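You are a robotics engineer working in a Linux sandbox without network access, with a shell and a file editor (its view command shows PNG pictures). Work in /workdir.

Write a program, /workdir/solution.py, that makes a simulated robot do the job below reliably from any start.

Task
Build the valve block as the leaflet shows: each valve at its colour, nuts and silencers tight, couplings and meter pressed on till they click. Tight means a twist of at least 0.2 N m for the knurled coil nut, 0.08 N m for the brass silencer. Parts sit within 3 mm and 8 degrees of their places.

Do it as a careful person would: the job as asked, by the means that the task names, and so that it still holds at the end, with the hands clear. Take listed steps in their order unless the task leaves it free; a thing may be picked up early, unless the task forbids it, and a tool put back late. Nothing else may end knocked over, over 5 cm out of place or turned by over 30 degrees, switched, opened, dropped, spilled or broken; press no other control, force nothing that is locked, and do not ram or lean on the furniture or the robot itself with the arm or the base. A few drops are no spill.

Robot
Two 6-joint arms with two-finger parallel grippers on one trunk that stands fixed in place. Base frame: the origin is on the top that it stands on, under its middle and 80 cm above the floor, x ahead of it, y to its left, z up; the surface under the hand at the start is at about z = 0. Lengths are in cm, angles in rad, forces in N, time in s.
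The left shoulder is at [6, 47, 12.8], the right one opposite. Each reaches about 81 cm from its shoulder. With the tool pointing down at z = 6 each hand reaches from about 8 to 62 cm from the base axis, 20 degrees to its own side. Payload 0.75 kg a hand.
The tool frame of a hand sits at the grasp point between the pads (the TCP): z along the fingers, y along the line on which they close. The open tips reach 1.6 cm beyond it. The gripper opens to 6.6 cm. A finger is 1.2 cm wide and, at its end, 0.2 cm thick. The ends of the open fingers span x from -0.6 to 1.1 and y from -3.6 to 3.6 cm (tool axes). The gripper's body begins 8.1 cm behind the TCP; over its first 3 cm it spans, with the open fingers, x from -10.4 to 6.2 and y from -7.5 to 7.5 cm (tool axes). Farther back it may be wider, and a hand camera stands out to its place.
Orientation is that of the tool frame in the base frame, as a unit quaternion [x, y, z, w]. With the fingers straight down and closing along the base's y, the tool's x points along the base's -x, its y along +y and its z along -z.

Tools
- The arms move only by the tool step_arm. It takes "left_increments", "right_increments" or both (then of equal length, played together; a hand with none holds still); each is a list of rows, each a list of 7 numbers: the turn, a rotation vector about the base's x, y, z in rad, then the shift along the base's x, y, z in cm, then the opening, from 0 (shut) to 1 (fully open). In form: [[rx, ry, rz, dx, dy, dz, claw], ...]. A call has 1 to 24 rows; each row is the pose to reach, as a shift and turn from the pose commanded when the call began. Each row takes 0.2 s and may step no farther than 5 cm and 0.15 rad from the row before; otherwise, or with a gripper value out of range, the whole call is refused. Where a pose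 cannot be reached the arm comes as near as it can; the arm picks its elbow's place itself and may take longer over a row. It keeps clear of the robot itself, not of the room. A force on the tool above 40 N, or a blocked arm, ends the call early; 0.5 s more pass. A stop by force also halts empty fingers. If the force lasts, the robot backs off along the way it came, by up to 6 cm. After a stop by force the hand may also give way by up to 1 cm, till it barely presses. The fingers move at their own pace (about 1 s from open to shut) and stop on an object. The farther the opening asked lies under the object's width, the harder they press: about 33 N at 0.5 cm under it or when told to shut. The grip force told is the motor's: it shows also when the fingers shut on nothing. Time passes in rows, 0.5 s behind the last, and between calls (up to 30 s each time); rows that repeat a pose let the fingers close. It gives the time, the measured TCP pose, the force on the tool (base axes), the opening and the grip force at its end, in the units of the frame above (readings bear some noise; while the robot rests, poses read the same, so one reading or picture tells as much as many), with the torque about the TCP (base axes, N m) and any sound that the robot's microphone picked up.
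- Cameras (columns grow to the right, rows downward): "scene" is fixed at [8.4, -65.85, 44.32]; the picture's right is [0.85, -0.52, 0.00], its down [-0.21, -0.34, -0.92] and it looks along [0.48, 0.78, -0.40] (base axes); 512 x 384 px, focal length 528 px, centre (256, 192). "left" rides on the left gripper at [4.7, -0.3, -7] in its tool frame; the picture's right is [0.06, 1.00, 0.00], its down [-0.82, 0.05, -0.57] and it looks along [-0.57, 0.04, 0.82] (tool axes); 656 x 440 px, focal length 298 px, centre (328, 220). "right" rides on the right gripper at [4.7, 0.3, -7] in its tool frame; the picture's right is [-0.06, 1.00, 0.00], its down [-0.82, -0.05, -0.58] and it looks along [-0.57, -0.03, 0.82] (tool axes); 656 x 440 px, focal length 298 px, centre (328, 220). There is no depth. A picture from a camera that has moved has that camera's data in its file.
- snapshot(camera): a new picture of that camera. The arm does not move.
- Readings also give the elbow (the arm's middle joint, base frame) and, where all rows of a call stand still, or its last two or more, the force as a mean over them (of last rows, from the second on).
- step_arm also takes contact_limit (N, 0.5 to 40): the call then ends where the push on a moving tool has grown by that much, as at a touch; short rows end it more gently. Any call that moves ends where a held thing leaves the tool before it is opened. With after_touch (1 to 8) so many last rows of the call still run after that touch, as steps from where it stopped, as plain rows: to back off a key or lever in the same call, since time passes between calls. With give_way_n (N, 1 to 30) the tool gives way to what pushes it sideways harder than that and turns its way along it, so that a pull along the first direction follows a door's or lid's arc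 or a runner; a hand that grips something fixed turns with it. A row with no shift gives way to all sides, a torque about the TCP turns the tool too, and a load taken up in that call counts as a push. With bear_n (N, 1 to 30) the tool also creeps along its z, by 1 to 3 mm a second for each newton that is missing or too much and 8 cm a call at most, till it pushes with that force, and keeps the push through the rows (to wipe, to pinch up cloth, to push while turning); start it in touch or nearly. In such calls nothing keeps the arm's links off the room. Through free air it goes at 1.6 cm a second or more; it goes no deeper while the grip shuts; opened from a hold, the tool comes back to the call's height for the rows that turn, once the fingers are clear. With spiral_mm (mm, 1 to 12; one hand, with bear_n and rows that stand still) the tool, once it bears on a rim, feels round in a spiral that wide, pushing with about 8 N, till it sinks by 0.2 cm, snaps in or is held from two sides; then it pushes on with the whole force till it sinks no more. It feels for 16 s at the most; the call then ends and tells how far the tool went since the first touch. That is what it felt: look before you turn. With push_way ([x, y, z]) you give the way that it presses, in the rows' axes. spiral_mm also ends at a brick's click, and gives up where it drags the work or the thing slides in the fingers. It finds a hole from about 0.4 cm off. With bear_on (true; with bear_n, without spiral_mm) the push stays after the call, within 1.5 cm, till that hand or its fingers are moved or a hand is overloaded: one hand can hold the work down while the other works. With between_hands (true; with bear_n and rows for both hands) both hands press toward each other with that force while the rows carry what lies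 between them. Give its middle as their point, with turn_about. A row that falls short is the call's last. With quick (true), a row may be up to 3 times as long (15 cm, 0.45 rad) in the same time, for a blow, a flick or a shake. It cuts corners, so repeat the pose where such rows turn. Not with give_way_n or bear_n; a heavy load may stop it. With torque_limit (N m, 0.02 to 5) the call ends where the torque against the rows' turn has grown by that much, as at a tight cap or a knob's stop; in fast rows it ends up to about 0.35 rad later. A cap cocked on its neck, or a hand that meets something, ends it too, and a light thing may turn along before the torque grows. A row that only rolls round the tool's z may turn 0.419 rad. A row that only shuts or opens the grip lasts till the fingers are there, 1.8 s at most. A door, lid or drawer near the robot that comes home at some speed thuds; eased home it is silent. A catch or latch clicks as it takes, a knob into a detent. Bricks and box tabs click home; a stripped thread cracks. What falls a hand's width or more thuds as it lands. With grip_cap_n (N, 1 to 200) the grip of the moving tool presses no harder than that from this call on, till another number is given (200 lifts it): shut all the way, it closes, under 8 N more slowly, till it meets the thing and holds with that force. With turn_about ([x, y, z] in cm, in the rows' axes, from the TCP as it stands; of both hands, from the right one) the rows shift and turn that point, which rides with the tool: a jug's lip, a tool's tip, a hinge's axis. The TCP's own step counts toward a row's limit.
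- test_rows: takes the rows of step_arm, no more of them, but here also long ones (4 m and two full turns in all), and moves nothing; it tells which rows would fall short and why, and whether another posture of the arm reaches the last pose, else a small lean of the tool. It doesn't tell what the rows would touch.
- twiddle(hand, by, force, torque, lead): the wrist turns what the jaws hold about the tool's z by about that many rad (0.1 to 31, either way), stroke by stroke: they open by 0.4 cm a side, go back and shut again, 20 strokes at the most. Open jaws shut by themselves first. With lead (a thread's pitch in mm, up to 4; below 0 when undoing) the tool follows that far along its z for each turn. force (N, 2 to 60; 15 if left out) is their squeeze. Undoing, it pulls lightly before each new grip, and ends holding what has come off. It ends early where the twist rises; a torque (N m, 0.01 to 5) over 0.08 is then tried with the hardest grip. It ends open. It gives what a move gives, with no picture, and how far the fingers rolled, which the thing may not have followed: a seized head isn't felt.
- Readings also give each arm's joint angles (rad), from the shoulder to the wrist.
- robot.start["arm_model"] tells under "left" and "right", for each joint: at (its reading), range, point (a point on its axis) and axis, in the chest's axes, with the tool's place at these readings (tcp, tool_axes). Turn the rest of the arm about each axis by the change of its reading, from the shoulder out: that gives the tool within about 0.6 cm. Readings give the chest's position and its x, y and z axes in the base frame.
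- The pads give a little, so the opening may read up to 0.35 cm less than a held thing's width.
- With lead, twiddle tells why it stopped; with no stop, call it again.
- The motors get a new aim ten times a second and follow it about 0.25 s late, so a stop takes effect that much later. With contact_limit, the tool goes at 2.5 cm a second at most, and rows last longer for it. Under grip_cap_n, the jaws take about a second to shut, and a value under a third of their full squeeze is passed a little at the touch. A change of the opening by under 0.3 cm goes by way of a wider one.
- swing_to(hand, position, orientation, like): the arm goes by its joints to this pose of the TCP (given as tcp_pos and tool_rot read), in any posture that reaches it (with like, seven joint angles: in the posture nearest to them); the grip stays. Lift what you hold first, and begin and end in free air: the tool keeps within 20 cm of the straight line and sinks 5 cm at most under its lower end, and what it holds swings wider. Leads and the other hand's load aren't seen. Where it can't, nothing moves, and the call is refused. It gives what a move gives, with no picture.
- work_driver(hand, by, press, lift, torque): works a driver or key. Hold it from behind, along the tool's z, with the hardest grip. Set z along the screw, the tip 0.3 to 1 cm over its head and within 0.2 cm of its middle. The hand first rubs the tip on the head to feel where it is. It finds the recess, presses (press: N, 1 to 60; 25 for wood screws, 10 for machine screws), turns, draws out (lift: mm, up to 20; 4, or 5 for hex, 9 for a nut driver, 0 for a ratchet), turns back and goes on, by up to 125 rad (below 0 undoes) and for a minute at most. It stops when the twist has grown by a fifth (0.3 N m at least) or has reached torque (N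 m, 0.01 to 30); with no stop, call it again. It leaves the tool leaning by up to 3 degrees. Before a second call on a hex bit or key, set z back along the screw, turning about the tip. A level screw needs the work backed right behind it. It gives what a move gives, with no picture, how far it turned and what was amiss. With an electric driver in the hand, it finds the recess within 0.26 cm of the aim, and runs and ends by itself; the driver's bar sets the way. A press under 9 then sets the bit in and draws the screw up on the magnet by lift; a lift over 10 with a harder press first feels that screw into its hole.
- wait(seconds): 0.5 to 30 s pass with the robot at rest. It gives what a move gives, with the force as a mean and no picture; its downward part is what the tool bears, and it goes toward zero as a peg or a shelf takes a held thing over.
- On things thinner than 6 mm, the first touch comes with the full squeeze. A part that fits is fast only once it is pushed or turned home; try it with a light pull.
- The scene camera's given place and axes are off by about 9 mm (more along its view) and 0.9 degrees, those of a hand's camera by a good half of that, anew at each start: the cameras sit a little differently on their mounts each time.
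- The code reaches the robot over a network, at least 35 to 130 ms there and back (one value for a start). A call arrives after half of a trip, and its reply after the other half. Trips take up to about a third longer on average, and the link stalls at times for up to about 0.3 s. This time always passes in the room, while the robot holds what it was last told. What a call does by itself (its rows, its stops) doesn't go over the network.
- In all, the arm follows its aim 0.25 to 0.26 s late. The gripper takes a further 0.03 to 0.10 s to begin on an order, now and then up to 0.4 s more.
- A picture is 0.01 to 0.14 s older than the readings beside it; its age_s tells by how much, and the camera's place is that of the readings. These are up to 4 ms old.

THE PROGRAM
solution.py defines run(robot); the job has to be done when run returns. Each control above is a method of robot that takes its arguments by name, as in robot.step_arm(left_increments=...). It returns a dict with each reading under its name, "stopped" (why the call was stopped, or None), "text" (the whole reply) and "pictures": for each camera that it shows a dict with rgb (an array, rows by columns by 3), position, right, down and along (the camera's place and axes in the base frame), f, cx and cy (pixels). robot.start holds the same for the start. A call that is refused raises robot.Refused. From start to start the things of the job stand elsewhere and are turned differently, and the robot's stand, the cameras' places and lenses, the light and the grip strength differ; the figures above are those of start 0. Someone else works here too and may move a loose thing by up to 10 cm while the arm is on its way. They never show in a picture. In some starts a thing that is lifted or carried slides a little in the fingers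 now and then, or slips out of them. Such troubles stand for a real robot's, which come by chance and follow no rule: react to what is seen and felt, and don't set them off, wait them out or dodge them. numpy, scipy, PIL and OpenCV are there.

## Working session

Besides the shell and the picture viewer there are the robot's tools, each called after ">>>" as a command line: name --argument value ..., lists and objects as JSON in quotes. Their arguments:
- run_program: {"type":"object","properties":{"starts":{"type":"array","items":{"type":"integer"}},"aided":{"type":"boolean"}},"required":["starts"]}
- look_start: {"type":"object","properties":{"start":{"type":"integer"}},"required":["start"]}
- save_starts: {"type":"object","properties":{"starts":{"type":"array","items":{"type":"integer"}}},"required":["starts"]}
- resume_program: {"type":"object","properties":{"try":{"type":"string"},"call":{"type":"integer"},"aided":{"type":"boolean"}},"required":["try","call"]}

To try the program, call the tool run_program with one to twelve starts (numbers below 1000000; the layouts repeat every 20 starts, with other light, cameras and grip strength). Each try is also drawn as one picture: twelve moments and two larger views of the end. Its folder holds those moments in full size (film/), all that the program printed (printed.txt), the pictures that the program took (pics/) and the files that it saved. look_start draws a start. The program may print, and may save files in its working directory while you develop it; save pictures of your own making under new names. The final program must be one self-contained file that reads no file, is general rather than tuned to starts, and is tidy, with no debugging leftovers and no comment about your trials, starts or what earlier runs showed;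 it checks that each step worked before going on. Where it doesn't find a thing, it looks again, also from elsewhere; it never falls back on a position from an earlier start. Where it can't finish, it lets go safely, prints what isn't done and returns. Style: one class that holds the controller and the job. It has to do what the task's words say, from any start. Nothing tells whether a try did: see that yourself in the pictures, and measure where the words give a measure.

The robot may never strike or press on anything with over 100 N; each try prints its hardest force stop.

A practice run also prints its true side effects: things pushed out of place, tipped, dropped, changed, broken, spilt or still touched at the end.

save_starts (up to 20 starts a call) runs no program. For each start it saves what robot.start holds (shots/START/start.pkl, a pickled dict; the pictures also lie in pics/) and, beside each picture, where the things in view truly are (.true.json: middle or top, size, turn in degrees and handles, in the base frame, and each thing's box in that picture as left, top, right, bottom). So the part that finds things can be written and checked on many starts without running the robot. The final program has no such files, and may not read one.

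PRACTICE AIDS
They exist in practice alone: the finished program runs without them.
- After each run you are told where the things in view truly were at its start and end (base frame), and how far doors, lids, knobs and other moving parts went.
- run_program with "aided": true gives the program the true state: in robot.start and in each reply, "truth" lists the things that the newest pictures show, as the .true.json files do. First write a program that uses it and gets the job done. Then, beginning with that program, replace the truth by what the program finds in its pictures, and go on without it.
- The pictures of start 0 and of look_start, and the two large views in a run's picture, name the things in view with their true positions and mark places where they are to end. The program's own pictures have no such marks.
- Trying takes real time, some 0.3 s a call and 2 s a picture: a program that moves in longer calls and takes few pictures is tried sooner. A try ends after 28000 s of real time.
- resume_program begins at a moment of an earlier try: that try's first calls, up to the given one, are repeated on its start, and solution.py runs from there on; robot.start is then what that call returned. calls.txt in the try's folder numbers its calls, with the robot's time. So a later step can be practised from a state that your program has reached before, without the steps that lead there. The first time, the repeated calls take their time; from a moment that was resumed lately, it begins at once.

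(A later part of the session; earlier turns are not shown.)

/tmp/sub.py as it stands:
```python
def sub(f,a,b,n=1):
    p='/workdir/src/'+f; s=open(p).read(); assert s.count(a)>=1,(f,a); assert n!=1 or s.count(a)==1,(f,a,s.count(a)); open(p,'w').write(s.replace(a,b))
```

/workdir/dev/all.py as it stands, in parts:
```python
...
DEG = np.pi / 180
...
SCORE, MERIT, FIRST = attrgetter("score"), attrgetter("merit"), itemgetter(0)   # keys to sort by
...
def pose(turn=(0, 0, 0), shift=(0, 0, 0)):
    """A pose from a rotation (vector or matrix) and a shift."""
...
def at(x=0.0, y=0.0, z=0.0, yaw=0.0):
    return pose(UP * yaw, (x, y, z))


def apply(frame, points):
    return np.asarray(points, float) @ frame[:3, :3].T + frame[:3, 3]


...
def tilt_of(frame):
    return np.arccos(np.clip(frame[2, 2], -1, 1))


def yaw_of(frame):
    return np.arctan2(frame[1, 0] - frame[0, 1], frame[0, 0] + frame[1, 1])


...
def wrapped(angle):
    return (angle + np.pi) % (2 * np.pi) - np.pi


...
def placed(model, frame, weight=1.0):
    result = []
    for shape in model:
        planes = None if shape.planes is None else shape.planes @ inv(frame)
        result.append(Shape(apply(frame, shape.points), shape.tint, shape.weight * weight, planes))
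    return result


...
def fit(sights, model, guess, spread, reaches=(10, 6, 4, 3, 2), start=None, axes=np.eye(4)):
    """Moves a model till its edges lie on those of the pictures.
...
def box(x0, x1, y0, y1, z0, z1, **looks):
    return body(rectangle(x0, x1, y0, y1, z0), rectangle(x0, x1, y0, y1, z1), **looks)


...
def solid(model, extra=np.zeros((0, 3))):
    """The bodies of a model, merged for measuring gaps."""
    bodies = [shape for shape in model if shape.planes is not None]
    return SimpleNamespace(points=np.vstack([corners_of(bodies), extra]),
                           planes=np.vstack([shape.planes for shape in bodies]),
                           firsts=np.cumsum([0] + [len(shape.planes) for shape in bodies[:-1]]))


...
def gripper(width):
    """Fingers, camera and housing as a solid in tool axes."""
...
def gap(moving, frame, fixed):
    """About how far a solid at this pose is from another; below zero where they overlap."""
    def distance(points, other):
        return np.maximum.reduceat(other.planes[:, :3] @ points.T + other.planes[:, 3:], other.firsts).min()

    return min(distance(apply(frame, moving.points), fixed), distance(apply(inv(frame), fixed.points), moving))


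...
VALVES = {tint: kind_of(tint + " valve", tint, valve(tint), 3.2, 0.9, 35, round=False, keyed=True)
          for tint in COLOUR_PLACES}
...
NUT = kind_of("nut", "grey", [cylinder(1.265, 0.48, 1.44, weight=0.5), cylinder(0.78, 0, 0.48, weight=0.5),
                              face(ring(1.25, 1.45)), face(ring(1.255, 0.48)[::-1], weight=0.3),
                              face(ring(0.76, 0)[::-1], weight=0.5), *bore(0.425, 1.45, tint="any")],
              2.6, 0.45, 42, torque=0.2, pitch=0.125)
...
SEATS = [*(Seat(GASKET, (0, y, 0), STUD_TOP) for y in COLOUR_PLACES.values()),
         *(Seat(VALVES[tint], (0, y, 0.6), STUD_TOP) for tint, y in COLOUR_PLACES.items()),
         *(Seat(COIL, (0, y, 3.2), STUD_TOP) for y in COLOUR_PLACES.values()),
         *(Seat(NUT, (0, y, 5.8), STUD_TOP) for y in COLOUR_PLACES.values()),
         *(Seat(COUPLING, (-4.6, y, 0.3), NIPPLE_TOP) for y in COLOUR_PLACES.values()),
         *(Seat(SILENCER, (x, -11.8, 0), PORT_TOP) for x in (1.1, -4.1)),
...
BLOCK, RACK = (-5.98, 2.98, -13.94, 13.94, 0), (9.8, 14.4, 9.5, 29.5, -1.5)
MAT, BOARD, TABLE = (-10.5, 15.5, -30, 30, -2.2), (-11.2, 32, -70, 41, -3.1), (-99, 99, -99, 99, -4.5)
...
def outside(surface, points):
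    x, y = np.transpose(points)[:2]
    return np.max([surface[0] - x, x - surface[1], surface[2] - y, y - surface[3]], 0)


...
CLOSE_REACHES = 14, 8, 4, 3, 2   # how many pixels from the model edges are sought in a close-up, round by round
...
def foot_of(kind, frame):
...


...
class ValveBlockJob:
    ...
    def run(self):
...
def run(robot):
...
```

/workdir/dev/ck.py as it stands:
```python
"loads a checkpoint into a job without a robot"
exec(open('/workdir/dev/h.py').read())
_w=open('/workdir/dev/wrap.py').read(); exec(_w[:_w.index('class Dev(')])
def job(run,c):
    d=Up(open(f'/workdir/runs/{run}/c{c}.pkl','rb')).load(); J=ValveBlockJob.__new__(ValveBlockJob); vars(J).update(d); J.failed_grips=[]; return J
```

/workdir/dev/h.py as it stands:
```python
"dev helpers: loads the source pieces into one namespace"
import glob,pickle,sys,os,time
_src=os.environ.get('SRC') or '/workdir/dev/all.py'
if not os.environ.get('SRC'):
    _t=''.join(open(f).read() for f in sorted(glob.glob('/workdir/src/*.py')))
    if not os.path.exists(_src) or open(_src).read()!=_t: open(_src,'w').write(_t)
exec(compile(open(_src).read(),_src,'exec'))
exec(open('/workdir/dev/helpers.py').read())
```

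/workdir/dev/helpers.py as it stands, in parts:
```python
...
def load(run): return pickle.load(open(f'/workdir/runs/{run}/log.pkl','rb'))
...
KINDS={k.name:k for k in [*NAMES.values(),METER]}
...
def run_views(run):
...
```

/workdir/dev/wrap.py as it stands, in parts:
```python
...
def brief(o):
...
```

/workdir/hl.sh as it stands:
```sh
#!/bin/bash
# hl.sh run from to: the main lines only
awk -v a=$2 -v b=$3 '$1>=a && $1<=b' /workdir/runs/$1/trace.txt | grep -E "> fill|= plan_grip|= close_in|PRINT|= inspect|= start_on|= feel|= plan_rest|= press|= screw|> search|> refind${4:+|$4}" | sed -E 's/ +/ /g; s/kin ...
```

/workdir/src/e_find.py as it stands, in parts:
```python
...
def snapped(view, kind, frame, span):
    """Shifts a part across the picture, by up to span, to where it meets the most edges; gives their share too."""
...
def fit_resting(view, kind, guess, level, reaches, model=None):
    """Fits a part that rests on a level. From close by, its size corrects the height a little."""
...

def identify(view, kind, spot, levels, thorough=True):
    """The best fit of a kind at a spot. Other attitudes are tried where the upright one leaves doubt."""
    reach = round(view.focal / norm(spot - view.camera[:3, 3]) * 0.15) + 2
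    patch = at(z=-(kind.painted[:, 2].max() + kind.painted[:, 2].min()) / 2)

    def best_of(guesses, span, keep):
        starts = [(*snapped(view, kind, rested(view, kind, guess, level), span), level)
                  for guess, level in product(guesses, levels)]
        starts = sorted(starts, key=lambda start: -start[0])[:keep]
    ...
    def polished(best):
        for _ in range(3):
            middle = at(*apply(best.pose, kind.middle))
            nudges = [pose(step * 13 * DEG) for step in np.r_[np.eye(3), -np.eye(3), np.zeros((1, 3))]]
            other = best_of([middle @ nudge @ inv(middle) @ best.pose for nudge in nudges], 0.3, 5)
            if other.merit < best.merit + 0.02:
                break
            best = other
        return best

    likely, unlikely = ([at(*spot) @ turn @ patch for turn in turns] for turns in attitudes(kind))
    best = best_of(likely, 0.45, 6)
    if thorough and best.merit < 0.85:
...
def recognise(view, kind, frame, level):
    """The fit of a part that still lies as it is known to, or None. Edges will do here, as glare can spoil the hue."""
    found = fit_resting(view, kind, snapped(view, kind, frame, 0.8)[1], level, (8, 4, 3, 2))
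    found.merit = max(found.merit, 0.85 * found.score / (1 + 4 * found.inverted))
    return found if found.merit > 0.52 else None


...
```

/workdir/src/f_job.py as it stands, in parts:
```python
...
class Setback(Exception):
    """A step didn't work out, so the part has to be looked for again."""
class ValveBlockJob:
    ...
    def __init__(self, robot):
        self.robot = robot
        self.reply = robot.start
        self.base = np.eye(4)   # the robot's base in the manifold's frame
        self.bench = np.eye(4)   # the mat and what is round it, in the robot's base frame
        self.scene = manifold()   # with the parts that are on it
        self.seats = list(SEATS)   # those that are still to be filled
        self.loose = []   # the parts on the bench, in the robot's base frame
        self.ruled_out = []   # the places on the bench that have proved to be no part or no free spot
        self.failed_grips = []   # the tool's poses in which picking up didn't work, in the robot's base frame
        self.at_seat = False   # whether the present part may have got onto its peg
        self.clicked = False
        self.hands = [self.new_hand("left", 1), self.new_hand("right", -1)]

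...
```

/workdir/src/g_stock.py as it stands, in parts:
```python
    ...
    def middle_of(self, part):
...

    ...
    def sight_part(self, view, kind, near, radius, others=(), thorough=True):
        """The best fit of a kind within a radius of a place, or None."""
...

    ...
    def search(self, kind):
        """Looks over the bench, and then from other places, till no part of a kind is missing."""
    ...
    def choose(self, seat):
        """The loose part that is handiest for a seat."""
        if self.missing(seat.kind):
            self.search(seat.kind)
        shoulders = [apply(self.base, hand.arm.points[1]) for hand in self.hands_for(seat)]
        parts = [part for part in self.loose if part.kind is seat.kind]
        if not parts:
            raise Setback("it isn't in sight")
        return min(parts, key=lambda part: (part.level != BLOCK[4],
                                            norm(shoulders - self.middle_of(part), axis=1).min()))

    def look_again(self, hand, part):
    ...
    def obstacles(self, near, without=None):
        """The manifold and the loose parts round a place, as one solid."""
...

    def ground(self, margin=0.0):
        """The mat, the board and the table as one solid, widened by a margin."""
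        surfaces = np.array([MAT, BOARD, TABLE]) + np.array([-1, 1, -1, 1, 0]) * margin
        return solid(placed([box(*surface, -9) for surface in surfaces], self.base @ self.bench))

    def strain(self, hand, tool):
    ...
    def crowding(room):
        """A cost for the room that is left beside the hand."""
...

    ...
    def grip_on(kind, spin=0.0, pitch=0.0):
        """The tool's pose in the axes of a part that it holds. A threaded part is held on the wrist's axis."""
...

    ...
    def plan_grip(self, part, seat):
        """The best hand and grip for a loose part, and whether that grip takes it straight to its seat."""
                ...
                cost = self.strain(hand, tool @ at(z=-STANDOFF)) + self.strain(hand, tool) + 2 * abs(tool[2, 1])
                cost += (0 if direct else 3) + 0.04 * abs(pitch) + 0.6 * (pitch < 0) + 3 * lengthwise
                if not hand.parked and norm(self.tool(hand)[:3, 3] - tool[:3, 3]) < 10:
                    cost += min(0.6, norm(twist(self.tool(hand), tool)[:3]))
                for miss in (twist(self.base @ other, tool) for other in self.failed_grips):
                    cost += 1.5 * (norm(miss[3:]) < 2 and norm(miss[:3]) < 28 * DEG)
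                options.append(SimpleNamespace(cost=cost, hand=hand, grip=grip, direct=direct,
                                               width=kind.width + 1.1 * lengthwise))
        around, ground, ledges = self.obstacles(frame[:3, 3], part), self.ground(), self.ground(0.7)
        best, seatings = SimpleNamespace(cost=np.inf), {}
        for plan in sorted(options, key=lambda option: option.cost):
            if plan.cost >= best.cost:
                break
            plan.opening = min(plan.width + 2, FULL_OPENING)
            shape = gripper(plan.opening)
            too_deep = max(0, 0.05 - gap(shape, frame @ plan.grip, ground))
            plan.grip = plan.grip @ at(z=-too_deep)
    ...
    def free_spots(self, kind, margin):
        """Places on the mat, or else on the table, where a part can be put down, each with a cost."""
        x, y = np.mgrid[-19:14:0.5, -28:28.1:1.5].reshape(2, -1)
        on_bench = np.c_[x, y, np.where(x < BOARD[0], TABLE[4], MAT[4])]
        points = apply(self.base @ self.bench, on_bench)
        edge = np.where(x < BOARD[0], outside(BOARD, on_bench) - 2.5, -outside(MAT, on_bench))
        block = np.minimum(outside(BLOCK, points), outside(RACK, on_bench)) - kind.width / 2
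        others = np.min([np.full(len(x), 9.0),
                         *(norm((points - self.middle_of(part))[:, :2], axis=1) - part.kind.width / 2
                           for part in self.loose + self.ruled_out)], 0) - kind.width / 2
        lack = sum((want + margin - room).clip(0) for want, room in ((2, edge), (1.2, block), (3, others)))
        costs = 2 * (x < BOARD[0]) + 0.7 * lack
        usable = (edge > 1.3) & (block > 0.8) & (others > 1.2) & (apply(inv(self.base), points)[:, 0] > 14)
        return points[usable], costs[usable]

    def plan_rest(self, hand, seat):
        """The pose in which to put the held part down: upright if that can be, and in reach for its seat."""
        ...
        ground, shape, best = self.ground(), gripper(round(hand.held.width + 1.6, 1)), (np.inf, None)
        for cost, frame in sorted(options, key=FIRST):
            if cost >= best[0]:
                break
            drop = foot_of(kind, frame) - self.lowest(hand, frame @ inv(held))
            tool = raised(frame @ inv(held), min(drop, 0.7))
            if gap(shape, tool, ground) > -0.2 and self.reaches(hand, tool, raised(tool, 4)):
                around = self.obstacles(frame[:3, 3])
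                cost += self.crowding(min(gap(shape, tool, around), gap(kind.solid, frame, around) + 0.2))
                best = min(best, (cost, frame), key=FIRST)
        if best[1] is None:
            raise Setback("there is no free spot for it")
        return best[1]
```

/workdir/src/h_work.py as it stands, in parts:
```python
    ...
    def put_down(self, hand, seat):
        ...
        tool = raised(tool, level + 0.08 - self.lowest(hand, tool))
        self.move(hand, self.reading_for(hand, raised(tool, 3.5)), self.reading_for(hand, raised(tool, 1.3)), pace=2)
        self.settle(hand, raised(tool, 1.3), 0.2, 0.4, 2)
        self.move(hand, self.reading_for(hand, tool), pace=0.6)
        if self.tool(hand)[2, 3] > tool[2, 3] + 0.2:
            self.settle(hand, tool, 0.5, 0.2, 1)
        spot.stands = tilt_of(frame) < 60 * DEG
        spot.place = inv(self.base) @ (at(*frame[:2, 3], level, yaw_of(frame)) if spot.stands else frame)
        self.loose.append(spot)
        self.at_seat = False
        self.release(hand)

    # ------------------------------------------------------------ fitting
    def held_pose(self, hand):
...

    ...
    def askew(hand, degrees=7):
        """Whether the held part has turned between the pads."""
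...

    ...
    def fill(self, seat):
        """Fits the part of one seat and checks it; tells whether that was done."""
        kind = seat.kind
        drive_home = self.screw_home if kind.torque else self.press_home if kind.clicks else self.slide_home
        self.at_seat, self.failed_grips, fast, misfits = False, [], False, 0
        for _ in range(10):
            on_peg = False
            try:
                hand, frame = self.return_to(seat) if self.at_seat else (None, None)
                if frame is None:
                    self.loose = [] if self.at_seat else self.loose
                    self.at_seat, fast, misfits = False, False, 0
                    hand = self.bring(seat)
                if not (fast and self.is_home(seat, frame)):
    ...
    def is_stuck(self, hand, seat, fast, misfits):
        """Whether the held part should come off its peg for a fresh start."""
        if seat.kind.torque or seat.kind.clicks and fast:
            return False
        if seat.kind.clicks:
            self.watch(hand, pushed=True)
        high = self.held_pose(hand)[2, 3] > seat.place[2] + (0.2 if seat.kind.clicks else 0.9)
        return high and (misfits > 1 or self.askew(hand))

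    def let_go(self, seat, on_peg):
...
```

```bash
cd /workdir && mkdir -p dev/src_v8 && cp src/*.py dev/src_v8/ && python - <<'E'
exec(open('/tmp/sub.py').read())
sub('e_find.py','''def identify(view, kind, spot, levels, thorough=True):''','''def right_way_round(view, kind, found):
    """Tries a fit end for end, and that of a lying part also the other side up, as only the holes tell these apart."""
    lying = tilt_of(found.pose) > 60 * DEG
    turns = [] if kind.round else np.pi * np.eye(3)[0 if lying else 2:]
    others = [fit_resting(view, kind, found.pose @ pose(turn, kind.middle) @ at(*-kind.middle), found.level, (4, 3, 2))
              for turn in turns]
    return max([found, *others], key=MERIT)


def identify(view, kind, spot, levels, thorough=True):''')
sub('e_find.py','''            best = other
    return best


def recognise''','''            best = other
    return right_way_round(view, kind, best)


def recognise''')
sub('e_find.py','''    found = fit_resting(view, kind, snapped(view, kind, frame, 0.8)[1], level, (8, 4, 3, 2))
''','''    found = fit_resting(view, kind, snapped(view, kind, frame, 0.8)[1], level, (8, 4, 3, 2))
    found = right_way_round(view, kind, found)
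''')
E
cat > tools/flip.py <<'E'
"look_again views of keyed parts: merits of the fit and of its flip against the truth"
import sys,re; sys.path.insert(0,'/workdir/dev')
exec(open('/workdir/dev/ck.py').read())
from multiprocessing import Pool
def one(run):
    G=run_views(run); out=[]; lines=open(f'/workdir/runs/{run}/trace.txt').read().split('\n'); J=None
    for i,l in enumerate(lines):
        m=re.search(r'CHECKPOINT c(\d+)',l)
        if m: J=job(run,int(m[1]))
        m=re.search(r'> sight_part view(\d+) (.+?) \[(.+?)\] 2.80',l)
        if not m or KINDS[m[2]].round: continue
        n=int(m[1]); k=KINDS[m[2]]; near=np.array(m[3].split(),float); v=G(n); J.base=v.base
        T=[t for t in v.truth or [] if NAMES.get(t['name']) is k]
        t=min(T,key=lambda t:norm((apply(v.base,t['centre'])-near)[:2]),default=None)
        f=J.sight_part(v,k,near,2.8,[p for p in J.loose if norm((J.middle_of(p)-near)[:2])>3.2])
        q=re.search(r'place=<(\S+) (\S+) (\S+) y(\S+) t(\S+)> level=(\S+) stands=(\S+)',lines[i-1])
        g=None
        if q and q[7]=='True':
            P=v.base@at(float(q[1]),float(q[2]),float(q[3]),float(q[4])*DEG); g=recognise(v,k,P,float(q[6]))
        if not f: continue
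        o=fit_resting(v,k,f.pose@pose((0,0,np.pi)),f.level,(4,3,2))
        Y=lambda x: x and round(wrapped(yaw_of(inv(v.base)@x.pose)-(t['yaw'] if t else 0)*DEG)/DEG)
        out.append((run[-3:],n,k.name[:6],'tilt',round(tilt_of(f.pose)/DEG),t and t['tilt'],'dyaw',Y(f),Y(g),'merit',round(f.merit,2),g and round(g.merit,2),'flip',round(o.merit,2),'d',round(f.merit-o.merit,2)))
    return out
runs=sorted(r.split('/')[-1] for r in glob.glob('/workdir/runs/'+sys.argv[1]+'_*'))
R=sum(Pool(2).map(one,runs,1),[])
print(len(R)); D=np.array([r[-1] for r in R]); print(np.quantile(D,[0,.05,.25,.5,1]))
from collections import Counter
print(Counter((r[2][:3],int(round(r[7]/45)*45)) for r in R))
for r in R:
    if r[-1]<.06 or r[0]=='617' or r[8] is not None and abs(wrapped((r[7]-r[8])*DEG))>.5: print(*r)
E
time python tools/flip.py 022
```

```text
145
[0.02 0.08 0.09 0.1  0.22]
Counter({('gas', 90): 57, ('blu', 90): 41, ('yel', 90): 23, ('red', 90): 21, ('blu', -90): 1, ('yel', -135): 1, ('blu', -180): 1})
603 174 blue v tilt 18 90 dyaw -86 None merit 0.58 None flip 0.56 d 0.02
603 177 blue v tilt 91 90 dyaw 90 None merit 0.69 None flip 0.65 d 0.04
603 180 blue v tilt 119 90 dyaw 90 None merit 0.47 None flip 0.45 d 0.02
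606 130 gasket tilt 1 0 dyaw 91 91 merit 0.8 0.85 flip 0.77 d 0.03
606 298 yellow tilt 11 13 dyaw 91 -89 merit 0.82 0.7 flip 0.71 d 0.11
617 50 gasket tilt 1 0 dyaw 90 90 merit 0.93 0.93 flip 0.84 d 0.09
617 66 gasket tilt 6 0 dyaw 90 90 merit 0.75 0.84 flip 0.62 d 0.13
617 95 gasket tilt 1 0 dyaw 90 91 merit 0.91 0.9 flip 0.81 d 0.1
617 112 gasket tilt 6 0 dyaw 91 90 merit 0.76 0.85 flip 0.61 d 0.14
617 139 gasket tilt 1 0 dyaw 90 91 merit 0.92 0.92 flip 0.84 d 0.09
617 158 gasket tilt 2 0 dyaw 91 91 merit 0.87 0.88 flip 0.74 d 0.13
617 182 blue v tilt 2 0 dyaw 91 91 merit 0.92 0.92 flip 0.83 d 0.09
617 205 blue v tilt 89 0 dyaw -178 91 merit 0.75 0.68 flip 0.52 d 0.22
617 233 red va tilt 0 0 dyaw 90 90 merit 0.95 0.95 flip 0.85 d 0.1
617 255 red va tilt 4 0 dyaw 90 90 merit 0.85 0.94 flip 0.65 d 0.2
617 281 yellow tilt 18 19 dyaw 90 None merit 0.88 None flip 0.78 d 0.1
617 302 yellow tilt 1 0 dyaw 90 90 merit 0.87 0.86 flip 0.76 d 0.11
real	0m18.652s
user	0m34.717s
sys	0m0.321s
```

```bash
cd /workdir && python - <<'E'
exec(open('/tmp/sub.py').read())
sub('h_work.py','''        high = self.held_pose(hand)[2, 3] > seat.place[2] + (0.2 if seat.kind.clicks else 0.9)
        return high and (misfits > 1 or self.askew(hand))
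''','''        high = self.held_pose(hand)[2, 3] > seat.place[2] + (0.2 if seat.kind.clicks else 0.4 if misfits else 0.9)
        return high and (misfits > (1 if seat.kind.clicks else 0) or self.askew(hand))
''')
sub('g_stock.py','''    def ground(self, margin=0.0):
        """The mat, the board and the table as one solid, widened by a margin."""
        surfaces = np.array([MAT, BOARD, TABLE]) + np.array([-1, 1, -1, 1, 0]) * margin
        return solid(placed([box(*surface, -9) for surface in surfaces], self.base @ self.bench))
''','''    def ground(self, margin=0.0, part=None):
        """The mat, the board and the table as one solid, widened by a margin. They end short of a part below them."""
        boxes = []
        for surface in np.array([MAT, BOARD, TABLE]):
            overlap = 0
            if part and part.level < surface[4]:
                overlap = part.kind.width / 2 - outside(surface, apply(inv(self.bench) @ part.place, part.kind.middle))
            boxes.append(box(*surface + np.array([-1, 1, -1, 1, 0]) * (margin - max(0, overlap)), -9))
        return solid(placed(boxes, self.base @ self.bench))
''')
sub('g_stock.py','''self.obstacles(frame[:3, 3], part), self.ground(), self.ground(0.7)''','''self.obstacles(frame[:3, 3], part), self.ground(0, part), self.ground(0.7, part)''')
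sub('g_stock.py','''        """The loose part that is handiest for a seat."""''','''        """The handiest of the loose parts for a seat that a hand can get at."""''')
sub('g_stock.py','''        if not parts:
            raise Setback("it isn't in sight")
        return min(parts, key=lambda part: (part.level != BLOCK[4],
                                            norm(shoulders - self.middle_of(part), axis=1).min()))
''','''        parts.sort(key=lambda part: (part.level != BLOCK[4], norm(shoulders - self.middle_of(part), axis=1).min()))
        for part in parts:
            with suppress(Setback):
                self.plan_grip(part, seat)
                return part
        self.loose = []
        raise Setback("no hand can get at it" if parts else "it isn't in sight")
''')
sub('g_stock.py','''        costs = 2 * (x < BOARD[0]) + 0.7 * lack
''','''        tried = sum(norm((points - self.middle_of(rest))[:, :2], axis=1) < 2.5 for rest in self.rests)
        costs = 2 * (x < BOARD[0]) + 0.7 * lack + 1.5 * tried
''')
sub('g_stock.py','''                cost += self.crowding(min(gap(shape, tool, around), gap(kind.solid, frame, around) + 0.2))
''','''                cost += self.crowding(min(gap(shape, tool, around), gap(kind.solid, frame, around) + 0.2))
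                if not kind.round:
                    next_grip = at(*frame[:2, 3], foot_of(kind, frame), yaw_of(frame)) @ self.grip_on(kind)
                    cost += min(5, self.crowding(gap(gripper(kind.width + 2), next_grip, around) - 0.3))
''')
sub('f_job.py','''        self.at_seat = False   # whether the present''','''        self.rests = []   # the present part, wherever it has been put down
        self.at_seat = False   # whether the present''')
sub('h_work.py','''        self.loose.append(spot)
        self.at_seat = False
''','''        self.loose.append(spot)
        self.rests.append(spot)
        self.at_seat = False
''')
sub('h_work.py','''        self.at_seat, self.failed_grips, fast, misfits = False, [], False, 0
''','''        self.at_seat, self.failed_grips, self.rests, fast, misfits = False, [], [], False, 0
''')
E
sed -i 's/J.failed_grips=\[\]; return J/J.failed_grips=[]; J.rests=[]; return J/' dev/ck.py
python - <<'E'
exec(open('/workdir/dev/ck.py').read())
J=job('022_start607',9)
for c in (9,10,11):
    J=job('022_start607',c)
    for p in J.loose:
        if p.kind is NUT:
            try: r=brief(J.plan_grip(p,SEATS[c]))
            except Setback as e: r=e
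            print(c,brief(J.base@p.place),p.level,p.merit,r)
E
grep -n "plan_rest\|CHECKPOINT" runs/022_start602/trace.txt | cut -c1-150 | head -40; cat tools/hz2.py
```

```text
9 <14.51 -15.78 -3.07 y2 t0.0> -3.1 0.7642624615728459 {cost=3.63 hand=right grip=<0.08 0.00 2.00 y0 t0.0> direct=False width=2.60 opening=4.60 room=2.56}
9 <13.03 -28.80 -2.17 y3 t0.0> -2.2 0.6921737407813876 {cost=3.00 hand=right grip=<0.08 0.02 2.00 y15 t0.0> direct=False width=2.60 opening=4.60 room=4.16}
9 <19.00 -21.01 -3.07 y-3 t0.0> -3.1 0.6714161611128239 {cost=3.04 hand=right grip=<0.08 0.02 2.00 y15 t0.0> direct=False width=2.60 opening=4.60 room=1.90}
10 <14.51 -15.78 -3.10 y2 t0.0> -3.1 0.7642624615728459 {cost=0.63 hand=right grip=<0.08 0.00 2.00 y0 t0.0> direct=True width=2.60 opening=4.60 room=2.56}
10 <13.03 -28.80 -2.20 y3 t0.0> -2.2 0.6921737407813876 {cost=0.00 hand=right grip=<0.08 0.02 2.00 y15 t0.0> direct=True width=2.60 opening=4.60 room=4.16}
10 <19.00 -21.01 -3.10 y-3 t0.0> -3.1 0.6714161611128239 {cost=0.04 hand=right grip=<0.08 0.02 2.00 y15 t0.0> direct=True width=2.60 opening=4.60 room=1.90}
11 <14.63 -15.49 -3.10 y3 t0.0> -3.1 0.7642624615728459 {cost=0.63 hand=right grip=<0.08 0.00 2.00 y0 t0.0> direct=True width=2.60 opening=4.60 room=2.56}
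11 <19.17 -20.68 -3.10 y-2 t0.0> -3.1 0.6714161611128239 {cost=0.04 hand=right grip=<0.08 0.02 2.00 y15 t0.0> direct=True width=2.60 opening=4.60 room=1.90}
175:  47   58.5  CHECKPOINT c0 47
259:  84  115.0  CHECKPOINT c1 84
281:  91  124.2    > plan_rest left gasket@(0, -6.0, 0)
282:  91  124.2     = plan_rest <-8.94 3.53 -2.20 y0 t0.0> 
354: 121  165.9  CHECKPOINT c2 121
381: 132  181.5    > plan_rest left gasket@(0, 0.0, 0)
382: 132  181.5     = plan_rest <-8.44 3.57 -2.20 y0 t0.0> 
465: 171  231.3  CHECKPOINT c3 171
492: 182  247.1    > plan_rest left blue valve@(0, 6.0, 0.6)
493: 182  247.1     = plan_rest <-5.52 17.06 -2.20 y0 t0.0> 
526: 198  269.1    > plan_rest left blue valve@(0, 6.0, 0.6)
527: 198  269.1     = plan_rest <-5.52 17.06 -2.20 y0 t0.0> 
557: 211  285.8    > plan_rest left blue valve@(0, 6.0, 0.6)
558: 211  285.8     = plan_rest <-5.52 17.06 -2.20 y0 t0.0> 
590: 226  303.2    > plan_rest left blue valve@(0, 6.0, 0.6)
591: 226  303.2     = plan_rest <-5.52 17.06 -2.20 y0 t0.0> 
621: 239  318.8    > plan_rest left blue valve@(0, 6.0, 0.6)
622: 239  318.8     = plan_rest <-5.52 17.06 -2.20 y0 t0.0> 
658: 258  339.4    > plan_rest left blue valve@(0, 6.0, 0.6)
659: 258  339.4     = plan_rest <-5.52 17.06 -2.20 y0 t0.0> 
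692: 274  358.6    > plan_rest left blue valve@(0, 6.0, 0.6)
693: 274  358.6     = plan_rest <-5.52 17.06 -2.20 y0 t0.0> 
735: 294  387.7    > plan_rest left blue valve@(0, 6.0, 0.6)
736: 294  387.7     = plan_rest <-5.52 17.06 -2.20 y0 t0.0> 
769: 310  406.2    > plan_rest left blue valve@(0, 6.0, 0.6)
770: 310  406.2     = plan_rest <-5.52 17.06 -2.20 y0 t0.0> 
802: 325  425.0    > plan_rest left blue valve@(0, 6.0, 0.6)
803: 325  425.0     = plan_rest <-5.45 16.93 -2.20 y0 t0.0> 
833: 338  441.9    > plan_rest left blue valve@(0, 6.0, 0.6)
834: 338  441.9     = plan_rest <-5.45 16.96 -2.20 y0 t0.0> 
865: 352  459.4    > plan_rest left blue valve@(0, 6.0, 0.6)
866: 352  459.4     = plan_rest <-5.43 16.92 -2.20 y0 t0.0> 
901: 370  481.1    > plan_rest left blue valve@(0, 6.0, 0.6)
902: 370  481.1     = plan_rest <-5.49 17.00 -2.20 y0 t0.0> 
936: 387  502.0    > plan_rest left blue valve@(0, 6.0, 0.6)
937: 387  502.0     = plan_rest <-5.51 17.01 -2.20 y0 t0.0> 
974: 402  523.0    > plan_rest left blue valve@(0, 6.0, 0.6)
975: 402  523.0     = plan_rest <-5.48 17.01 -2.20 y0 t0.0> 
1008: 418  542.5    > plan_rest left blue valve@(0, 6.0, 0.6)
1009: 418  542.5     = plan_rest <-5.47 16.98 -2.20 y0 t0.0> 
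import sys,re; sys.path.insert(0,'/workdir/dev')
from h import *
from multiprocessing import Pool
def one(run):
    G=run_views(run); out=[]
    for l in open(f'/workdir/runs/{run}/trace.txt'):
        m=re.search(r'held <(\S+) (\S+) (\S+) \S+ t(\S+)> part at <(\S+) (\S+) (\S+) .*TRUE .* t(\d+) foot (\S+)',l)
        if not m: continue
        n=int(l.split()[0])
        if n not in G.meta or not G.meta[n]['held']: continue
        name,held=G.meta[n]['held']
        if name not in sys.argv[1].split(',') or float(m[4])>3 or int(m[8])>5: continue
        err=float(m[7])-float(m[9])
        if abs(err)>1 or float(m[7])>9.5 or 'put_down' in G.meta[n]['tag']: continue
        v=G(n); k=KINDS[name]; axes=pose(held[:3,:3].T,k.middle)
        spin=0.02 if not k.round or len(k.spins)>1 else .0005
        h=SimpleNamespace(camera=v.eye,held=SimpleNamespace(kind=k,pose=held)); ValveBlockJob.check_hold(None,h,v,'feel' in G.meta[n]['tag']); f=SimpleNamespace(pose=h.held.pose,score=tilt_of(h.held.pose)/DEG)
        if f.score<175: print('askew',run,n,f.score)
        true=float(m[3])+err
        out.append((run[-3:],G.meta[n]['hand'][0],name,n,float(m[3])-true,f.pose[2,3]-true,f.score))
    return out
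runs=sorted(r.split('/')[-1] for r in glob.glob('/workdir/runs/020_*'))
R=sum(Pool(6).map(one,runs),[])
for name in sys.argv[1].split(','):
    A=np.array([r[4:] for r in R if r[2]==name]); print(name,len(A),'now: mean %.2f sd %.2f max %.2f'%(A[:,0].mean(),A[:,0].std(),abs(A[:,0]).max()),'free: mean %.2f sd %.2f max %.2f'%(A[:,1].mean(),A[:,1].std(),abs(A[:,1]-A[:,1].mean()).max()),'corr',np.corrcoef(A[:,:2].T)[0,1].round(2))
    if name=='nut':
      for key in sorted({r[:2] for r in R}):
        print(key,' '.join(f'{r[4]:+.2f}/{r[5]:+.2f}' for r in R if r[:2]==key and r[2]==name)[:150])
```

```bash
cd /workdir && ./hl.sh 022_start602 171 212 | cut -c1-200 | head; python - <<'E'
exec(open('/workdir/dev/ck.py').read())
J=job('022_start602',3); k=VALVES['blue']
p=[p for p in J.loose if p.kind is k][0]
plan=J.plan_grip(p,SEATS[3]); print(brief(J.base@p.place),brief(plan))
J.loose=[q for q in J.loose if q is not p]
for spin in (0,90,180,270):
  for hand in J.hands:
    hand.held=SimpleNamespace(kind=k,pose=inv(J.grip_on(k,spin*DEG)),width=3.1 if spin%180==0 else 4.2)
    t=time.time(); f=J.plan_rest(hand,SEATS[3]); t=time.time()-t; hand.held=None
    spot=SimpleNamespace(kind=k,place=inv(J.base)@f,level=-2.2,stands=True,merit=1); J.loose.append(spot)
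    print(spin,hand.name,brief(f),round(t,1),brief(J.plan_grip(spot,SEATS[3]))); J.loose.pop()
E
```

```text
 171 231.3 = inspect <0.00 0.00 0.09 y1 t0.0> 
 171 231.3 PRINT gasket fitted
 171 231.3 > fill blue valve@(0, 6.0, 0.6)
 171 231.3 = plan_grip {cost=6.12 left grip=<0.00 0.30 2.45 y90 t0.0> direct=False w4.30 room=1.81} 
 174 237.5 = plan_grip {cost=6.13 left grip=<0.00 0.30 2.45 y90 t0.0> direct=False w4.30 room=1.80} 
 181 245.2 = close_in {blue valve pose=<0.31 0.00 2.40 y90 t0.0> w4.00} 
 182 247.1 = plan_rest <-5.52 17.06 -2.20 y0 t0.0> 
 190 260.8 = plan_grip {cost=6.94 left grip=<0.00 0.30 2.45 y90 t0.0> direct=False w4.30 room=1.73} 
 192 261.7 = plan_grip {cost=6.94 left grip=<0.00 0.30 2.45 y90 t0.0> direct=False w4.30 room=1.65} 
 197 267.3 = close_in {blue valve pose=<0.29 0.00 2.50 y90 t0.0> w4.00} 
<-4.19 20.43 -2.16 y-94 t0.0> {cost=6.12 hand=left grip=<0.00 0.30 2.45 y90 t0.0> direct=False width=4.30 opening=6.30 room=1.81}
0 left <-3.03 27.56 -2.16 y0 t0.0> 0.1 {cost=0.15 hand=left grip=<0.30 0.00 2.45 y0 t0.0> direct=True width=3.20 opening=5.20 room=2.43}
0 right <-9.01 3.55 -2.16 y0 t0.0> 0.1 {cost=0.18 hand=left grip=<0.30 0.00 2.45 y0 t0.0> direct=True width=3.20 opening=5.20 room=1.35}
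90 left <-3.03 27.56 -2.16 y0 t0.0> 0.1 {cost=0.15 hand=left grip=<0.30 0.00 2.45 y0 t0.0> direct=True width=3.20 opening=5.20 room=2.43}
90 right <-19.01 5.04 -4.46 y0 t0.0> 0.3 {cost=0.15 hand=left grip=<0.30 0.00 2.45 y0 t0.0> direct=True width=3.20 opening=5.20 room=4.67}
180 left <-3.03 27.56 -2.16 y0 t0.0> 0.1 {cost=0.15 hand=left grip=<0.30 0.00 2.45 y0 t0.0> direct=True width=3.20 opening=5.20 room=2.43}
180 right <-9.01 3.55 -2.16 y0 t0.0> 0.1 {cost=0.18 hand=left grip=<0.30 0.00 2.45 y0 t0.0> direct=True width=3.20 opening=5.20 room=1.35}
270 left <-1.53 23.06 -2.16 y0 t0.0> 0.1 {cost=0.15 hand=left grip=<0.30 0.00 2.45 y0 t0.0> direct=True width=3.20 opening=5.20 room=3.00}
270 right <-19.01 5.04 -4.46 y0 t0.0> 0.4 {cost=0.15 hand=left grip=<0.30 0.00 2.45 y0 t0.0> direct=True width=3.20 opening=5.20 room=4.67}
```

```bash
cd /workdir && cat > tools/hz3.py <<'E'
"slim parts: candidates of check_hold against the truth"
import sys,re; sys.path.insert(0,'/workdir/dev')
from h import *
from multiprocessing import Pool
def one(run):
    G=run_views(run); out=[]
    for l in open(f'/workdir/runs/{run}/trace.txt'):
        m=re.search(r'held <(\S+) (\S+) (\S+) \S+ t(\S+)> part at <(\S+) (\S+) (\S+) .*TRUE .* t(\d+) foot (\S+)',l)
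        if not m: continue
        n=int(l.split()[0])
        if n not in G.meta or not G.meta[n]['held']: continue
        name,held=G.meta[n]['held']
        if name not in ('coupling','silencer') or float(m[4])>3 or int(m[8])>5: continue
        err=float(m[7])-float(m[9])
        if abs(err)>1 or float(m[7])>9.5 or 'put_down' in G.meta[n]['tag']: continue
        view=G(n); kind=KINDS[name]; fixed=.002
        spin = 0.02 if len(kind.spins) > 1 else fixed / 4
        sight, axes = [(view, inv(view.eye), view.hidden)], pose(held[:3, :3].T, kind.middle)
        def rated(across, along, start):
            f=max((fit(sight, model, held, [fixed/4, fixed/4, spin, across, 0.1, along], CLOSE_REACHES, start @ held, axes) for model in kind.close_ups), key=SCORE)
            return f.score, f.pose[0,3], f.pose[2,3]-true
        true=float(m[3])+err
        a=rated(.3,fixed,np.eye(4)); b=max(rated(fixed,.3,at(z=s)) for s in (0,-.4,.45)); c=max(rated(.3,.3,at(z=s)) for s in (0,-.4,.45))
        out.append((run,n,name,held[2,3]-true,a,b,c))
    return out
runs=sorted(r.split('/')[-1] for r in glob.glob('/workdir/runs/02[02]_*'))
R=sum(Pool(6).map(one,runs),[]); pickle.dump(R,open('/tmp/hz3.pkl','wb'))
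for name in ('coupling','silencer'):
    S=[r for r in R if r[2]==name]
    for d in (0,.03,.05,.07,.1,.15,9):
        E=np.array([max((r[4][0],r[4][2]),(r[5][0]-.03,r[5][2]),(r[6][0]-d,r[6][2]))[1] for r in S]); E0=E-np.median(E)
        print(name,len(S),d,'median %.2f sd %.3f'%(np.median(E),E.std()),'>.2:',(abs(E0)>.2).sum(),'>.3:',(abs(E0)>.3).sum(),'max',abs(E0).max().round(2))
for r in R:
    if r[6][0]>max(r[4][0],r[5][0]-.03)+.05: print(*r[:3],np.round(r[3],2),*(np.round(x,2) for x in r[4:]))
E
time python tools/hz3.py
```

```text
coupling 261 0 median 0.05 sd 0.128 >.2: 17 >.3: 15 max 0.57
coupling 261 0.03 median 0.04 sd 0.115 >.2: 12 >.3: 10 max 0.54
coupling 261 0.05 median 0.03 sd 0.104 >.2: 9 >.3: 7 max 0.52
coupling 261 0.07 median 0.03 sd 0.094 >.2: 6 >.3: 5 max 0.49
coupling 261 0.1 median 0.02 sd 0.082 >.2: 2 >.3: 2 max 0.48
coupling 261 0.15 median 0.02 sd 0.070 >.2: 1 >.3: 0 max 0.2
coupling 261 9 median 0.01 sd 0.070 >.2: 1 >.3: 0 max 0.21
silencer 104 0 median -0.06 sd 0.173 >.2: 8 >.3: 7 max 1.05
silencer 104 0.03 median -0.06 sd 0.177 >.2: 11 >.3: 6 max 1.05
silencer 104 0.05 median -0.06 sd 0.178 >.2: 11 >.3: 6 max 1.04
silencer 104 0.07 median -0.06 sd 0.183 >.2: 13 >.3: 7 max 1.05
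silencer 104 0.1 median -0.05 sd 0.184 >.2: 13 >.3: 7 max 1.05
silencer 104 0.15 median -0.04 sd 0.192 >.2: 14 >.3: 8 max 1.07
silencer 104 9 median -0.05 sd 0.194 >.2: 20 >.3: 9 max 0.93
020_start501 839 coupling -0.21 [ 0.44  0.62 -0.21] [ 0.48  0.58 -0.13] [0.61 0.46 0.05]
020_start501 849 coupling -0.12 [ 0.4   0.54 -0.12] [ 0.43  0.56 -0.22] [ 0.48  0.64 -0.33]
020_start504 680 coupling -0.02 [ 0.56  0.31 -0.02] [ 0.39  0.46 -0.17] [0.72 0.22 0.16]
020_start504 683 coupling 0.01 [0.45 0.3  0.01] [0.46 0.31 0.  ] [0.54 0.23 0.19]
020_start504 700 coupling -0.11 [ 0.63  0.35 -0.11] [ 0.56  0.39 -0.17] [0.72 0.28 0.02]
020_start504 703 coupling -0.02 [ 0.66  0.35 -0.02] [ 0.68  0.35 -0.01] [0.71 0.31 0.06]
020_start504 706 coupling -0.08 [ 0.55  0.35 -0.08] [ 0.57  0.35 -0.09] [0.65 0.28 0.06]
020_start504 719 coupling -0.03 [ 0.58  0.44 -0.03] [ 0.57  0.47 -0.04] [0.68 0.38 0.1 ]
020_start504 722 coupling -0.06 [ 0.57  0.44 -0.06] [ 0.58  0.44 -0.05] [0.62 0.4  0.02]
020_start504 748 silencer 0.01 [0.67 0.12 0.01] [ 0.69  0.13 -0.03] [ 0.78  0.19 -0.12]
020_start504 757 silencer -0.01 [ 0.7   0.11 -0.01] [ 0.7   0.12 -0.03] [ 0.81  0.19 -0.12]
020_start504 759 silencer -0.08 [ 0.67  0.12 -0.08] [ 0.67  0.11 -0.09] [ 0.77  0.19 -0.2 ]
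020_start504 818 silencer -0.92 [ 0.53  0.09 -0.92] [ 0.63  0.1  -0.97] [ 0.78  0.2  -1.11]
020_start509 636 coupling 0.11 [0.38 0.17 0.11] [ 0.33  0.17 -0.01] [ 0.46  0.34 -0.25]
020_start509 661 coupling 0.04 [0.6  0.11 0.04] [0.59 0.13 0.03] [0.66 0.06 0.14]
020_start509 766 silencer 0.19 [0.51 0.08 0.19] [0.55 0.11 0.14] [ 0.59  0.29 -0.09]
020_start509 772 silencer 0.18 [0.55 0.12 0.18] [0.58 0.11 0.18] [ 0.75  0.26 -0.  ]
020_start509 776 silencer 0.15 [0.55 0.13 0.15] [0.58 0.12 0.14] [ 0.73  0.24 -0.02]
020_start509 783 silencer 0.16 [0.58 0.13 0.16] [0.59 0.13 0.16] [0.76 0.24 0.  ]
020_start509 786 silencer 0.2 [0.58 0.14 0.2 ] [0.58 0.13 0.2 ] [0.75 0.24 0.05]
020_start509 881 silencer 0.01 [0.56 0.03 0.01] [ 0.58 -0.    0.03] [ 0.64  0.09 -0.09]
020_start509 883 silencer 0.17 [0.54 0.03 0.17] [0.56 0.03 0.17] [0.62 0.09 0.07]
020_start510 743 coupling -0.14 [ 0.38  0.39 -0.14] [0.52 0.35 0.05] [0.6  0.26 0.2 ]
020_start510 779 coupling -0.02 [ 0.49  0.23 -0.02] [0.5  0.25 0.03] [0.66 0.14 0.17]
020_start510 782 coupling -0.06 [ 0.55  0.24 -0.06] [ 0.61  0.23 -0.02] [0.67 0.17 0.09]
020_start512 943 silencer 0.02 [0.76 0.15 0.02] [0.63 0.11 0.06] [ 0.85  0.23 -0.11]
020_start512 946 silencer 0.02 [0.73 0.16 0.02] [0.72 0.15 0.02] [ 0.86  0.24 -0.11]
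020_start512 949 silencer 0.06 [0.76 0.14 0.06] [0.8  0.16 0.03] [ 0.85  0.23 -0.06]
020_start514 786 silencer -0.05 [ 0.64 -0.06 -0.05] [ 0.76 -0.03 -0.1 ] [ 0.83  0.03 -0.2 ]
020_start514 860 silencer -0.91 [ 0.61  0.08 -0.91] [ 0.6   0.07 -0.93] [ 0.77  0.17 -1.07]
020_start515 657 coupling 0.02 [0.39 0.34 0.02] [0.4  0.34 0.01] [ 0.45  0.5  -0.39]
020_start515 720 coupling -0.16 [ 0.47  0.32 -0.16] [ 0.56  0.32 -0.07] [0.62 0.23 0.06]
020_start516 787 coupling 0.1 [0.36 0.29 0.1 ] [0.38 0.29 0.11] [ 0.47  0.51 -0.46]
020_start516 840 coupling -0.02 [ 0.53  0.32 -0.02] [ 0.54  0.32 -0.02] [0.58 0.29 0.04]
020_start516 855 coupling -0.05 [ 0.51  0.32 -0.05] [0.61 0.27 0.05] [0.63 0.25 0.08]
020_start518 701 coupling -0.09 [ 0.46  0.34 -0.09] [0.56 0.3  0.05] [0.62 0.23 0.16]
020_start518 705 coupling 0.11 [0.36 0.27 0.11] [0.36 0.3  0.06] [ 0.44  0.52 -0.44]
022_start600 721 coupling 0.1 [0.47 0.32 0.1 ] [0.51 0.33 0.07] [ 0.54  0.38 -0.04]
022_start600 739 coupling 0.03 [0.58 0.43 0.03] [0.61 0.43 0.04] [0.67 0.39 0.13]
022_start600 778 coupling -0.03 [ 0.53  0.32 -0.03] [0.55 0.31 0.  ] [0.6  0.23 0.14]
022_start600 867 silencer 0.03 [0.73 0.18 0.03] [0.57 0.15 0.06] [ 0.78  0.25 -0.08]
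022_start600 871 silencer -0.02 [ 0.79  0.2  -0.02] [ 0.76  0.18 -0.03] [ 0.87  0.24 -0.12]
022_start600 873 silencer -0.05 [ 0.76  0.2  -0.05] [ 0.79  0.2  -0.09] [ 0.85  0.24 -0.15]
022_start601 724 coupling -0.08 [ 0.53  0.53 -0.08] [0.6  0.47 0.02] [0.63 0.41 0.11]
022_start601 728 coupling 0.09 [0.4  0.46 0.09] [0.36 0.47 0.04] [ 0.48  0.62 -0.33]
022_start601 749 coupling -0.14 [ 0.48  0.39 -0.14] [ 0.49  0.39 -0.11] [0.69 0.23 0.16]
022_start601 752 coupling -0.1 [ 0.55  0.41 -0.1 ] [ 0.57  0.39 -0.06] [0.72 0.27 0.12]
022_start601 754 coupling -0.16 [ 0.56  0.37 -0.16] [ 0.52  0.4  -0.21] [0.73 0.25 0.09]
022_start601 768 coupling -0.21 [ 0.38  0.55 -0.21] [ 0.45  0.49 -0.12] [0.61 0.35 0.1 ]
022_start602 1032 coupling -0.01 [ 0.57  0.32 -0.01] [0.66 0.33 0.03] [0.72 0.24 0.17]
022_start602 1105 coupling -0.03 [ 0.61  0.41 -0.03] [ 0.64  0.43 -0.03] [0.72 0.33 0.13]
022_start602 1136 silencer -0.1 [ 0.59  0.06 -0.1 ] [ 0.63  0.05 -0.05] [ 0.67 -0.04  0.08]
022_start603 730 coupling -0.1 [ 0.51  0.33 -0.1 ] [ 0.57  0.33 -0.07] [0.67 0.24 0.07]
022_start603 777 coupling -0.03 [ 0.47  0.17 -0.03] [ 0.35  0.3  -0.15] [0.7  0.04 0.2 ]
022_start603 781 coupling -0.13 [ 0.49  0.21 -0.13] [ 0.53  0.17 -0.09] [0.64 0.07 0.04]
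022_start603 817 coupling -0.08 [ 0.47  0.39 -0.08] [ 0.48  0.4  -0.09] [0.65 0.26 0.16]
022_start603 821 coupling -0.06 [ 0.5   0.39 -0.06] [ 0.48  0.39 -0.03] [0.62 0.29 0.11]
022_start603 824 coupling -0.12 [ 0.58  0.36 -0.12] [ 0.55  0.39 -0.17] [0.69 0.29 0.03]
022_start605 607 coupling -0.06 [ 0.65  0.28 -0.06] [0.67 0.2  0.06] [0.71 0.23 0.01]
022_start605 611 coupling -0.05 [ 0.65  0.29 -0.05] [ 0.67  0.27 -0.03] [0.7  0.23 0.02]
022_start605 648 coupling -0.11 [ 0.63  0.34 -0.11] [ 0.63  0.34 -0.09] [0.73 0.25 0.05]
022_start605 658 coupling -0.08 [ 0.63  0.35 -0.08] [ 0.66  0.34 -0.06] [0.69 0.26 0.06]
022_start606 821 coupling -0.03 [ 0.4   0.38 -0.03] [ 0.39  0.38 -0.06] [ 0.5   0.54 -0.44]
022_start606 956 silencer -0.21 [ 0.62  0.07 -0.21] [ 0.53  0.11 -0.18] [ 0.86 -0.   -0.01]
022_start606 965 silencer -0.27 [ 0.61  0.07 -0.27] [ 0.75  0.07 -0.18] [ 0.85 -0.   -0.07]
022_start606 969 silencer -0.14 [ 0.69  0.03 -0.14] [ 0.57  0.07 -0.13] [ 0.85 -0.03  0.02]
022_start607 487 coupling -0.01 [ 0.5   0.16 -0.01] [ 0.39  0.23 -0.16] [0.62 0.09 0.15]
022_start607 571 coupling 0.01 [0.57 0.26 0.01] [0.54 0.27 0.02] [0.62 0.19 0.17]
022_start608 685 coupling -0.07 [ 0.54  0.34 -0.07] [ 0.51  0.37 -0.11] [0.65 0.24 0.09]
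022_start608 705 coupling -0.02 [ 0.66  0.3  -0.02] [ 0.55  0.38 -0.11] [0.72 0.22 0.09]
022_start608 713 coupling -0.01 [ 0.68  0.31 -0.01] [ 0.69  0.3  -0.  ] [0.73 0.23 0.09]
022_start608 726 coupling 0.01 [0.64 0.3  0.01] [0.65 0.29 0.03] [0.71 0.21 0.13]
022_start611 640 coupling 0.03 [0.55 0.33 0.03] [0.6  0.29 0.1 ] [0.63 0.25 0.18]
022_start611 668 coupling -0.04 [ 0.53  0.36 -0.04] [0.6  0.33 0.03] [0.63 0.25 0.16]
022_start611 764 silencer -0.26 [ 0.48  0.2  -0.26] [ 0.48  0.21 -0.27] [ 0.58  0.06 -0.11]
022_start613 729 coupling 0.02 [0.65 0.31 0.02] [0.73 0.28 0.09] [0.76 0.21 0.24]
022_start613 738 coupling 0.02 [0.44 0.27 0.02] [0.44 0.28 0.02] [ 0.5   0.49 -0.49]
022_start613 897 silencer -0.16 [ 0.35  0.34 -0.16] [0.39 0.04 0.39] [0.58 0.26 0.07]
022_start613 903 silencer 0.34 [0.42 0.11 0.34] [0.43 0.04 0.35] [ 0.6   0.3  -0.03]
022_start613 907 silencer 0.33 [0.41 0.11 0.33] [0.45 0.11 0.23] [ 0.6   0.3  -0.03]
022_start613 911 silencer 0.23 [0.47 0.11 0.23] [0.48 0.11 0.23] [ 0.6   0.31 -0.07]
022_start613 919 silencer 0.24 [0.49 0.11 0.24] [0.51 0.11 0.24] [ 0.61  0.3  -0.03]
022_start613 923 silencer 0.24 [0.37 0.17 0.24] [0.5  0.11 0.24] [ 0.57  0.29 -0.02]
022_start613 931 silencer 0.31 [0.45 0.17 0.31] [0.52 0.11 0.32] [0.55 0.3  0.03]
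022_start613 1120 silencer 0.1 [ 0.59 -0.07  0.1 ] [ 0.61 -0.06  0.07] [ 0.68  0.01 -0.02]
022_start617 1620 coupling -0.02 [ 0.61  0.35 -0.02] [0.72 0.31 0.06] [0.74 0.26 0.15]
022_start617 1639 coupling 0.0 [0.62 0.31 0.  ] [ 0.6   0.36 -0.04] [0.77 0.23 0.16]
022_start617 1660 coupling -0.05 [ 0.68  0.41 -0.05] [ 0.69  0.42 -0.05] [0.77 0.33 0.08]
022_start617 1667 coupling -0.09 [ 0.68  0.41 -0.09] [ 0.69  0.41 -0.08] [0.74 0.34 0.02]
022_start617 1760 silencer -0.1 [ 0.72  0.06 -0.1 ] [ 0.71  0.07 -0.08] [ 0.8  -0.    0.03]
022_start619 724 coupling -0.13 [ 0.61  0.37 -0.13] [ 0.69  0.31 -0.04] [0.71 0.27 0.  ]
real	0m27.305s
user	0m51.993s
sys	0m0.514s
```

```bash
cd /workdir && python - <<'E'
import pickle,numpy as np
R=[r for r in pickle.load(open('/tmp/hz3.pkl','rb')) if r[2]=='silencer' and abs(r[3])<.6]
for nm,f in (('free',lambda r:r[6][2]),('mix0',lambda r:max((r[4][0],r[4][2]),(r[5][0]-.03,r[5][2]),(r[6][0],r[6][2]))[1]),('old',lambda r:max((r[4][0],r[4][2]),(r[5][0]-.03,r[5][2]))[1])):
    E=np.array([f(r) for r in R]); print(nm,len(E),np.quantile(E,[0,.05,.25,.5,.75,.95,1]).round(2),E.std().round(3))
print([(r[0][-3:],r[1],np.round(r[6],2)) for r in R if abs(r[6][2]+.06)>.2])
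E
./hl.sh 022_start619 770 860 | cut -c1-180 | head -50
```

```text
free 102 [-0.43 -0.2  -0.11 -0.06 -0.02  0.07  0.23] 0.101
mix0 102 [-0.43 -0.2  -0.11 -0.06 -0.02  0.07  0.3 ] 0.103
old 102 [-0.45 -0.25 -0.1  -0.04  0.02  0.24  0.39] 0.149
[('504', 829, array([ 0.82,  0.13, -0.38])), ('509', 986, array([ 0.84, -0.01, -0.43])), ('514', 871, array([ 0.78,  0.14, -0.39])), ('602', 1194, array([ 0.69, -0.07, -0.39])), ('611', 761, array([ 0.65,  0.22, -0.31])), ('613', 936, array([0.52, 0.23, 0.23]))]
 775 1099.5 = feel_for_peg True 
 775 1099.5 = start_on_peg True
 789 1118.5 = close_in {silencer pose=<0.08 0.00 2.79 y-125 t0.0> w1.41} 
 798 1137.9 = close_in {silencer pose=<0.14 -0.00 2.51 y-158 t0.0> w1.55} 
 806 1155.5 = close_in {silencer pose=<0.19 0.00 2.61 y177 t0.0> w1.41} 
 809 1166.1 = screw_home True
 813 1169.7 PRINT silencer: it isn't to be seen on its peg
 819 1182.0 = inspect <1.10 -11.80 0.04 y39 t0.0> 
 819 1182.0 PRINT silencer fitted
 819 1182.0 > fill silencer@(-4.1, -11.8, 0)
 819 1182.0 = plan_grip {cost=0.09 right grip=<0.07 0.04 2.75 y30 t0.0> direct=True w1.60 room=2.69} 
 821 1184.7 = plan_grip {cost=0.10 right grip=<0.07 0.04 2.75 y30 t0.0> direct=True w1.60 room=2.99} 
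 826 1190.6 = close_in {silencer pose=<0.02 -0.00 2.64 y28 t0.0> w1.44} 
 838 1205.1 = feel_for_peg True 
 838 1205.1 = start_on_peg True
 841 1210.9 = screw_home True 
 845 1214.5 PRINT silencer: it isn't to be seen on its peg
 851 1223.8 = inspect <-4.10 -11.80 0.39 y41 t0.0> 
 859 1232.4 = close_in {silencer pose=<0.01 0.00 2.77 y-46 t0.0> w1.41} 
```

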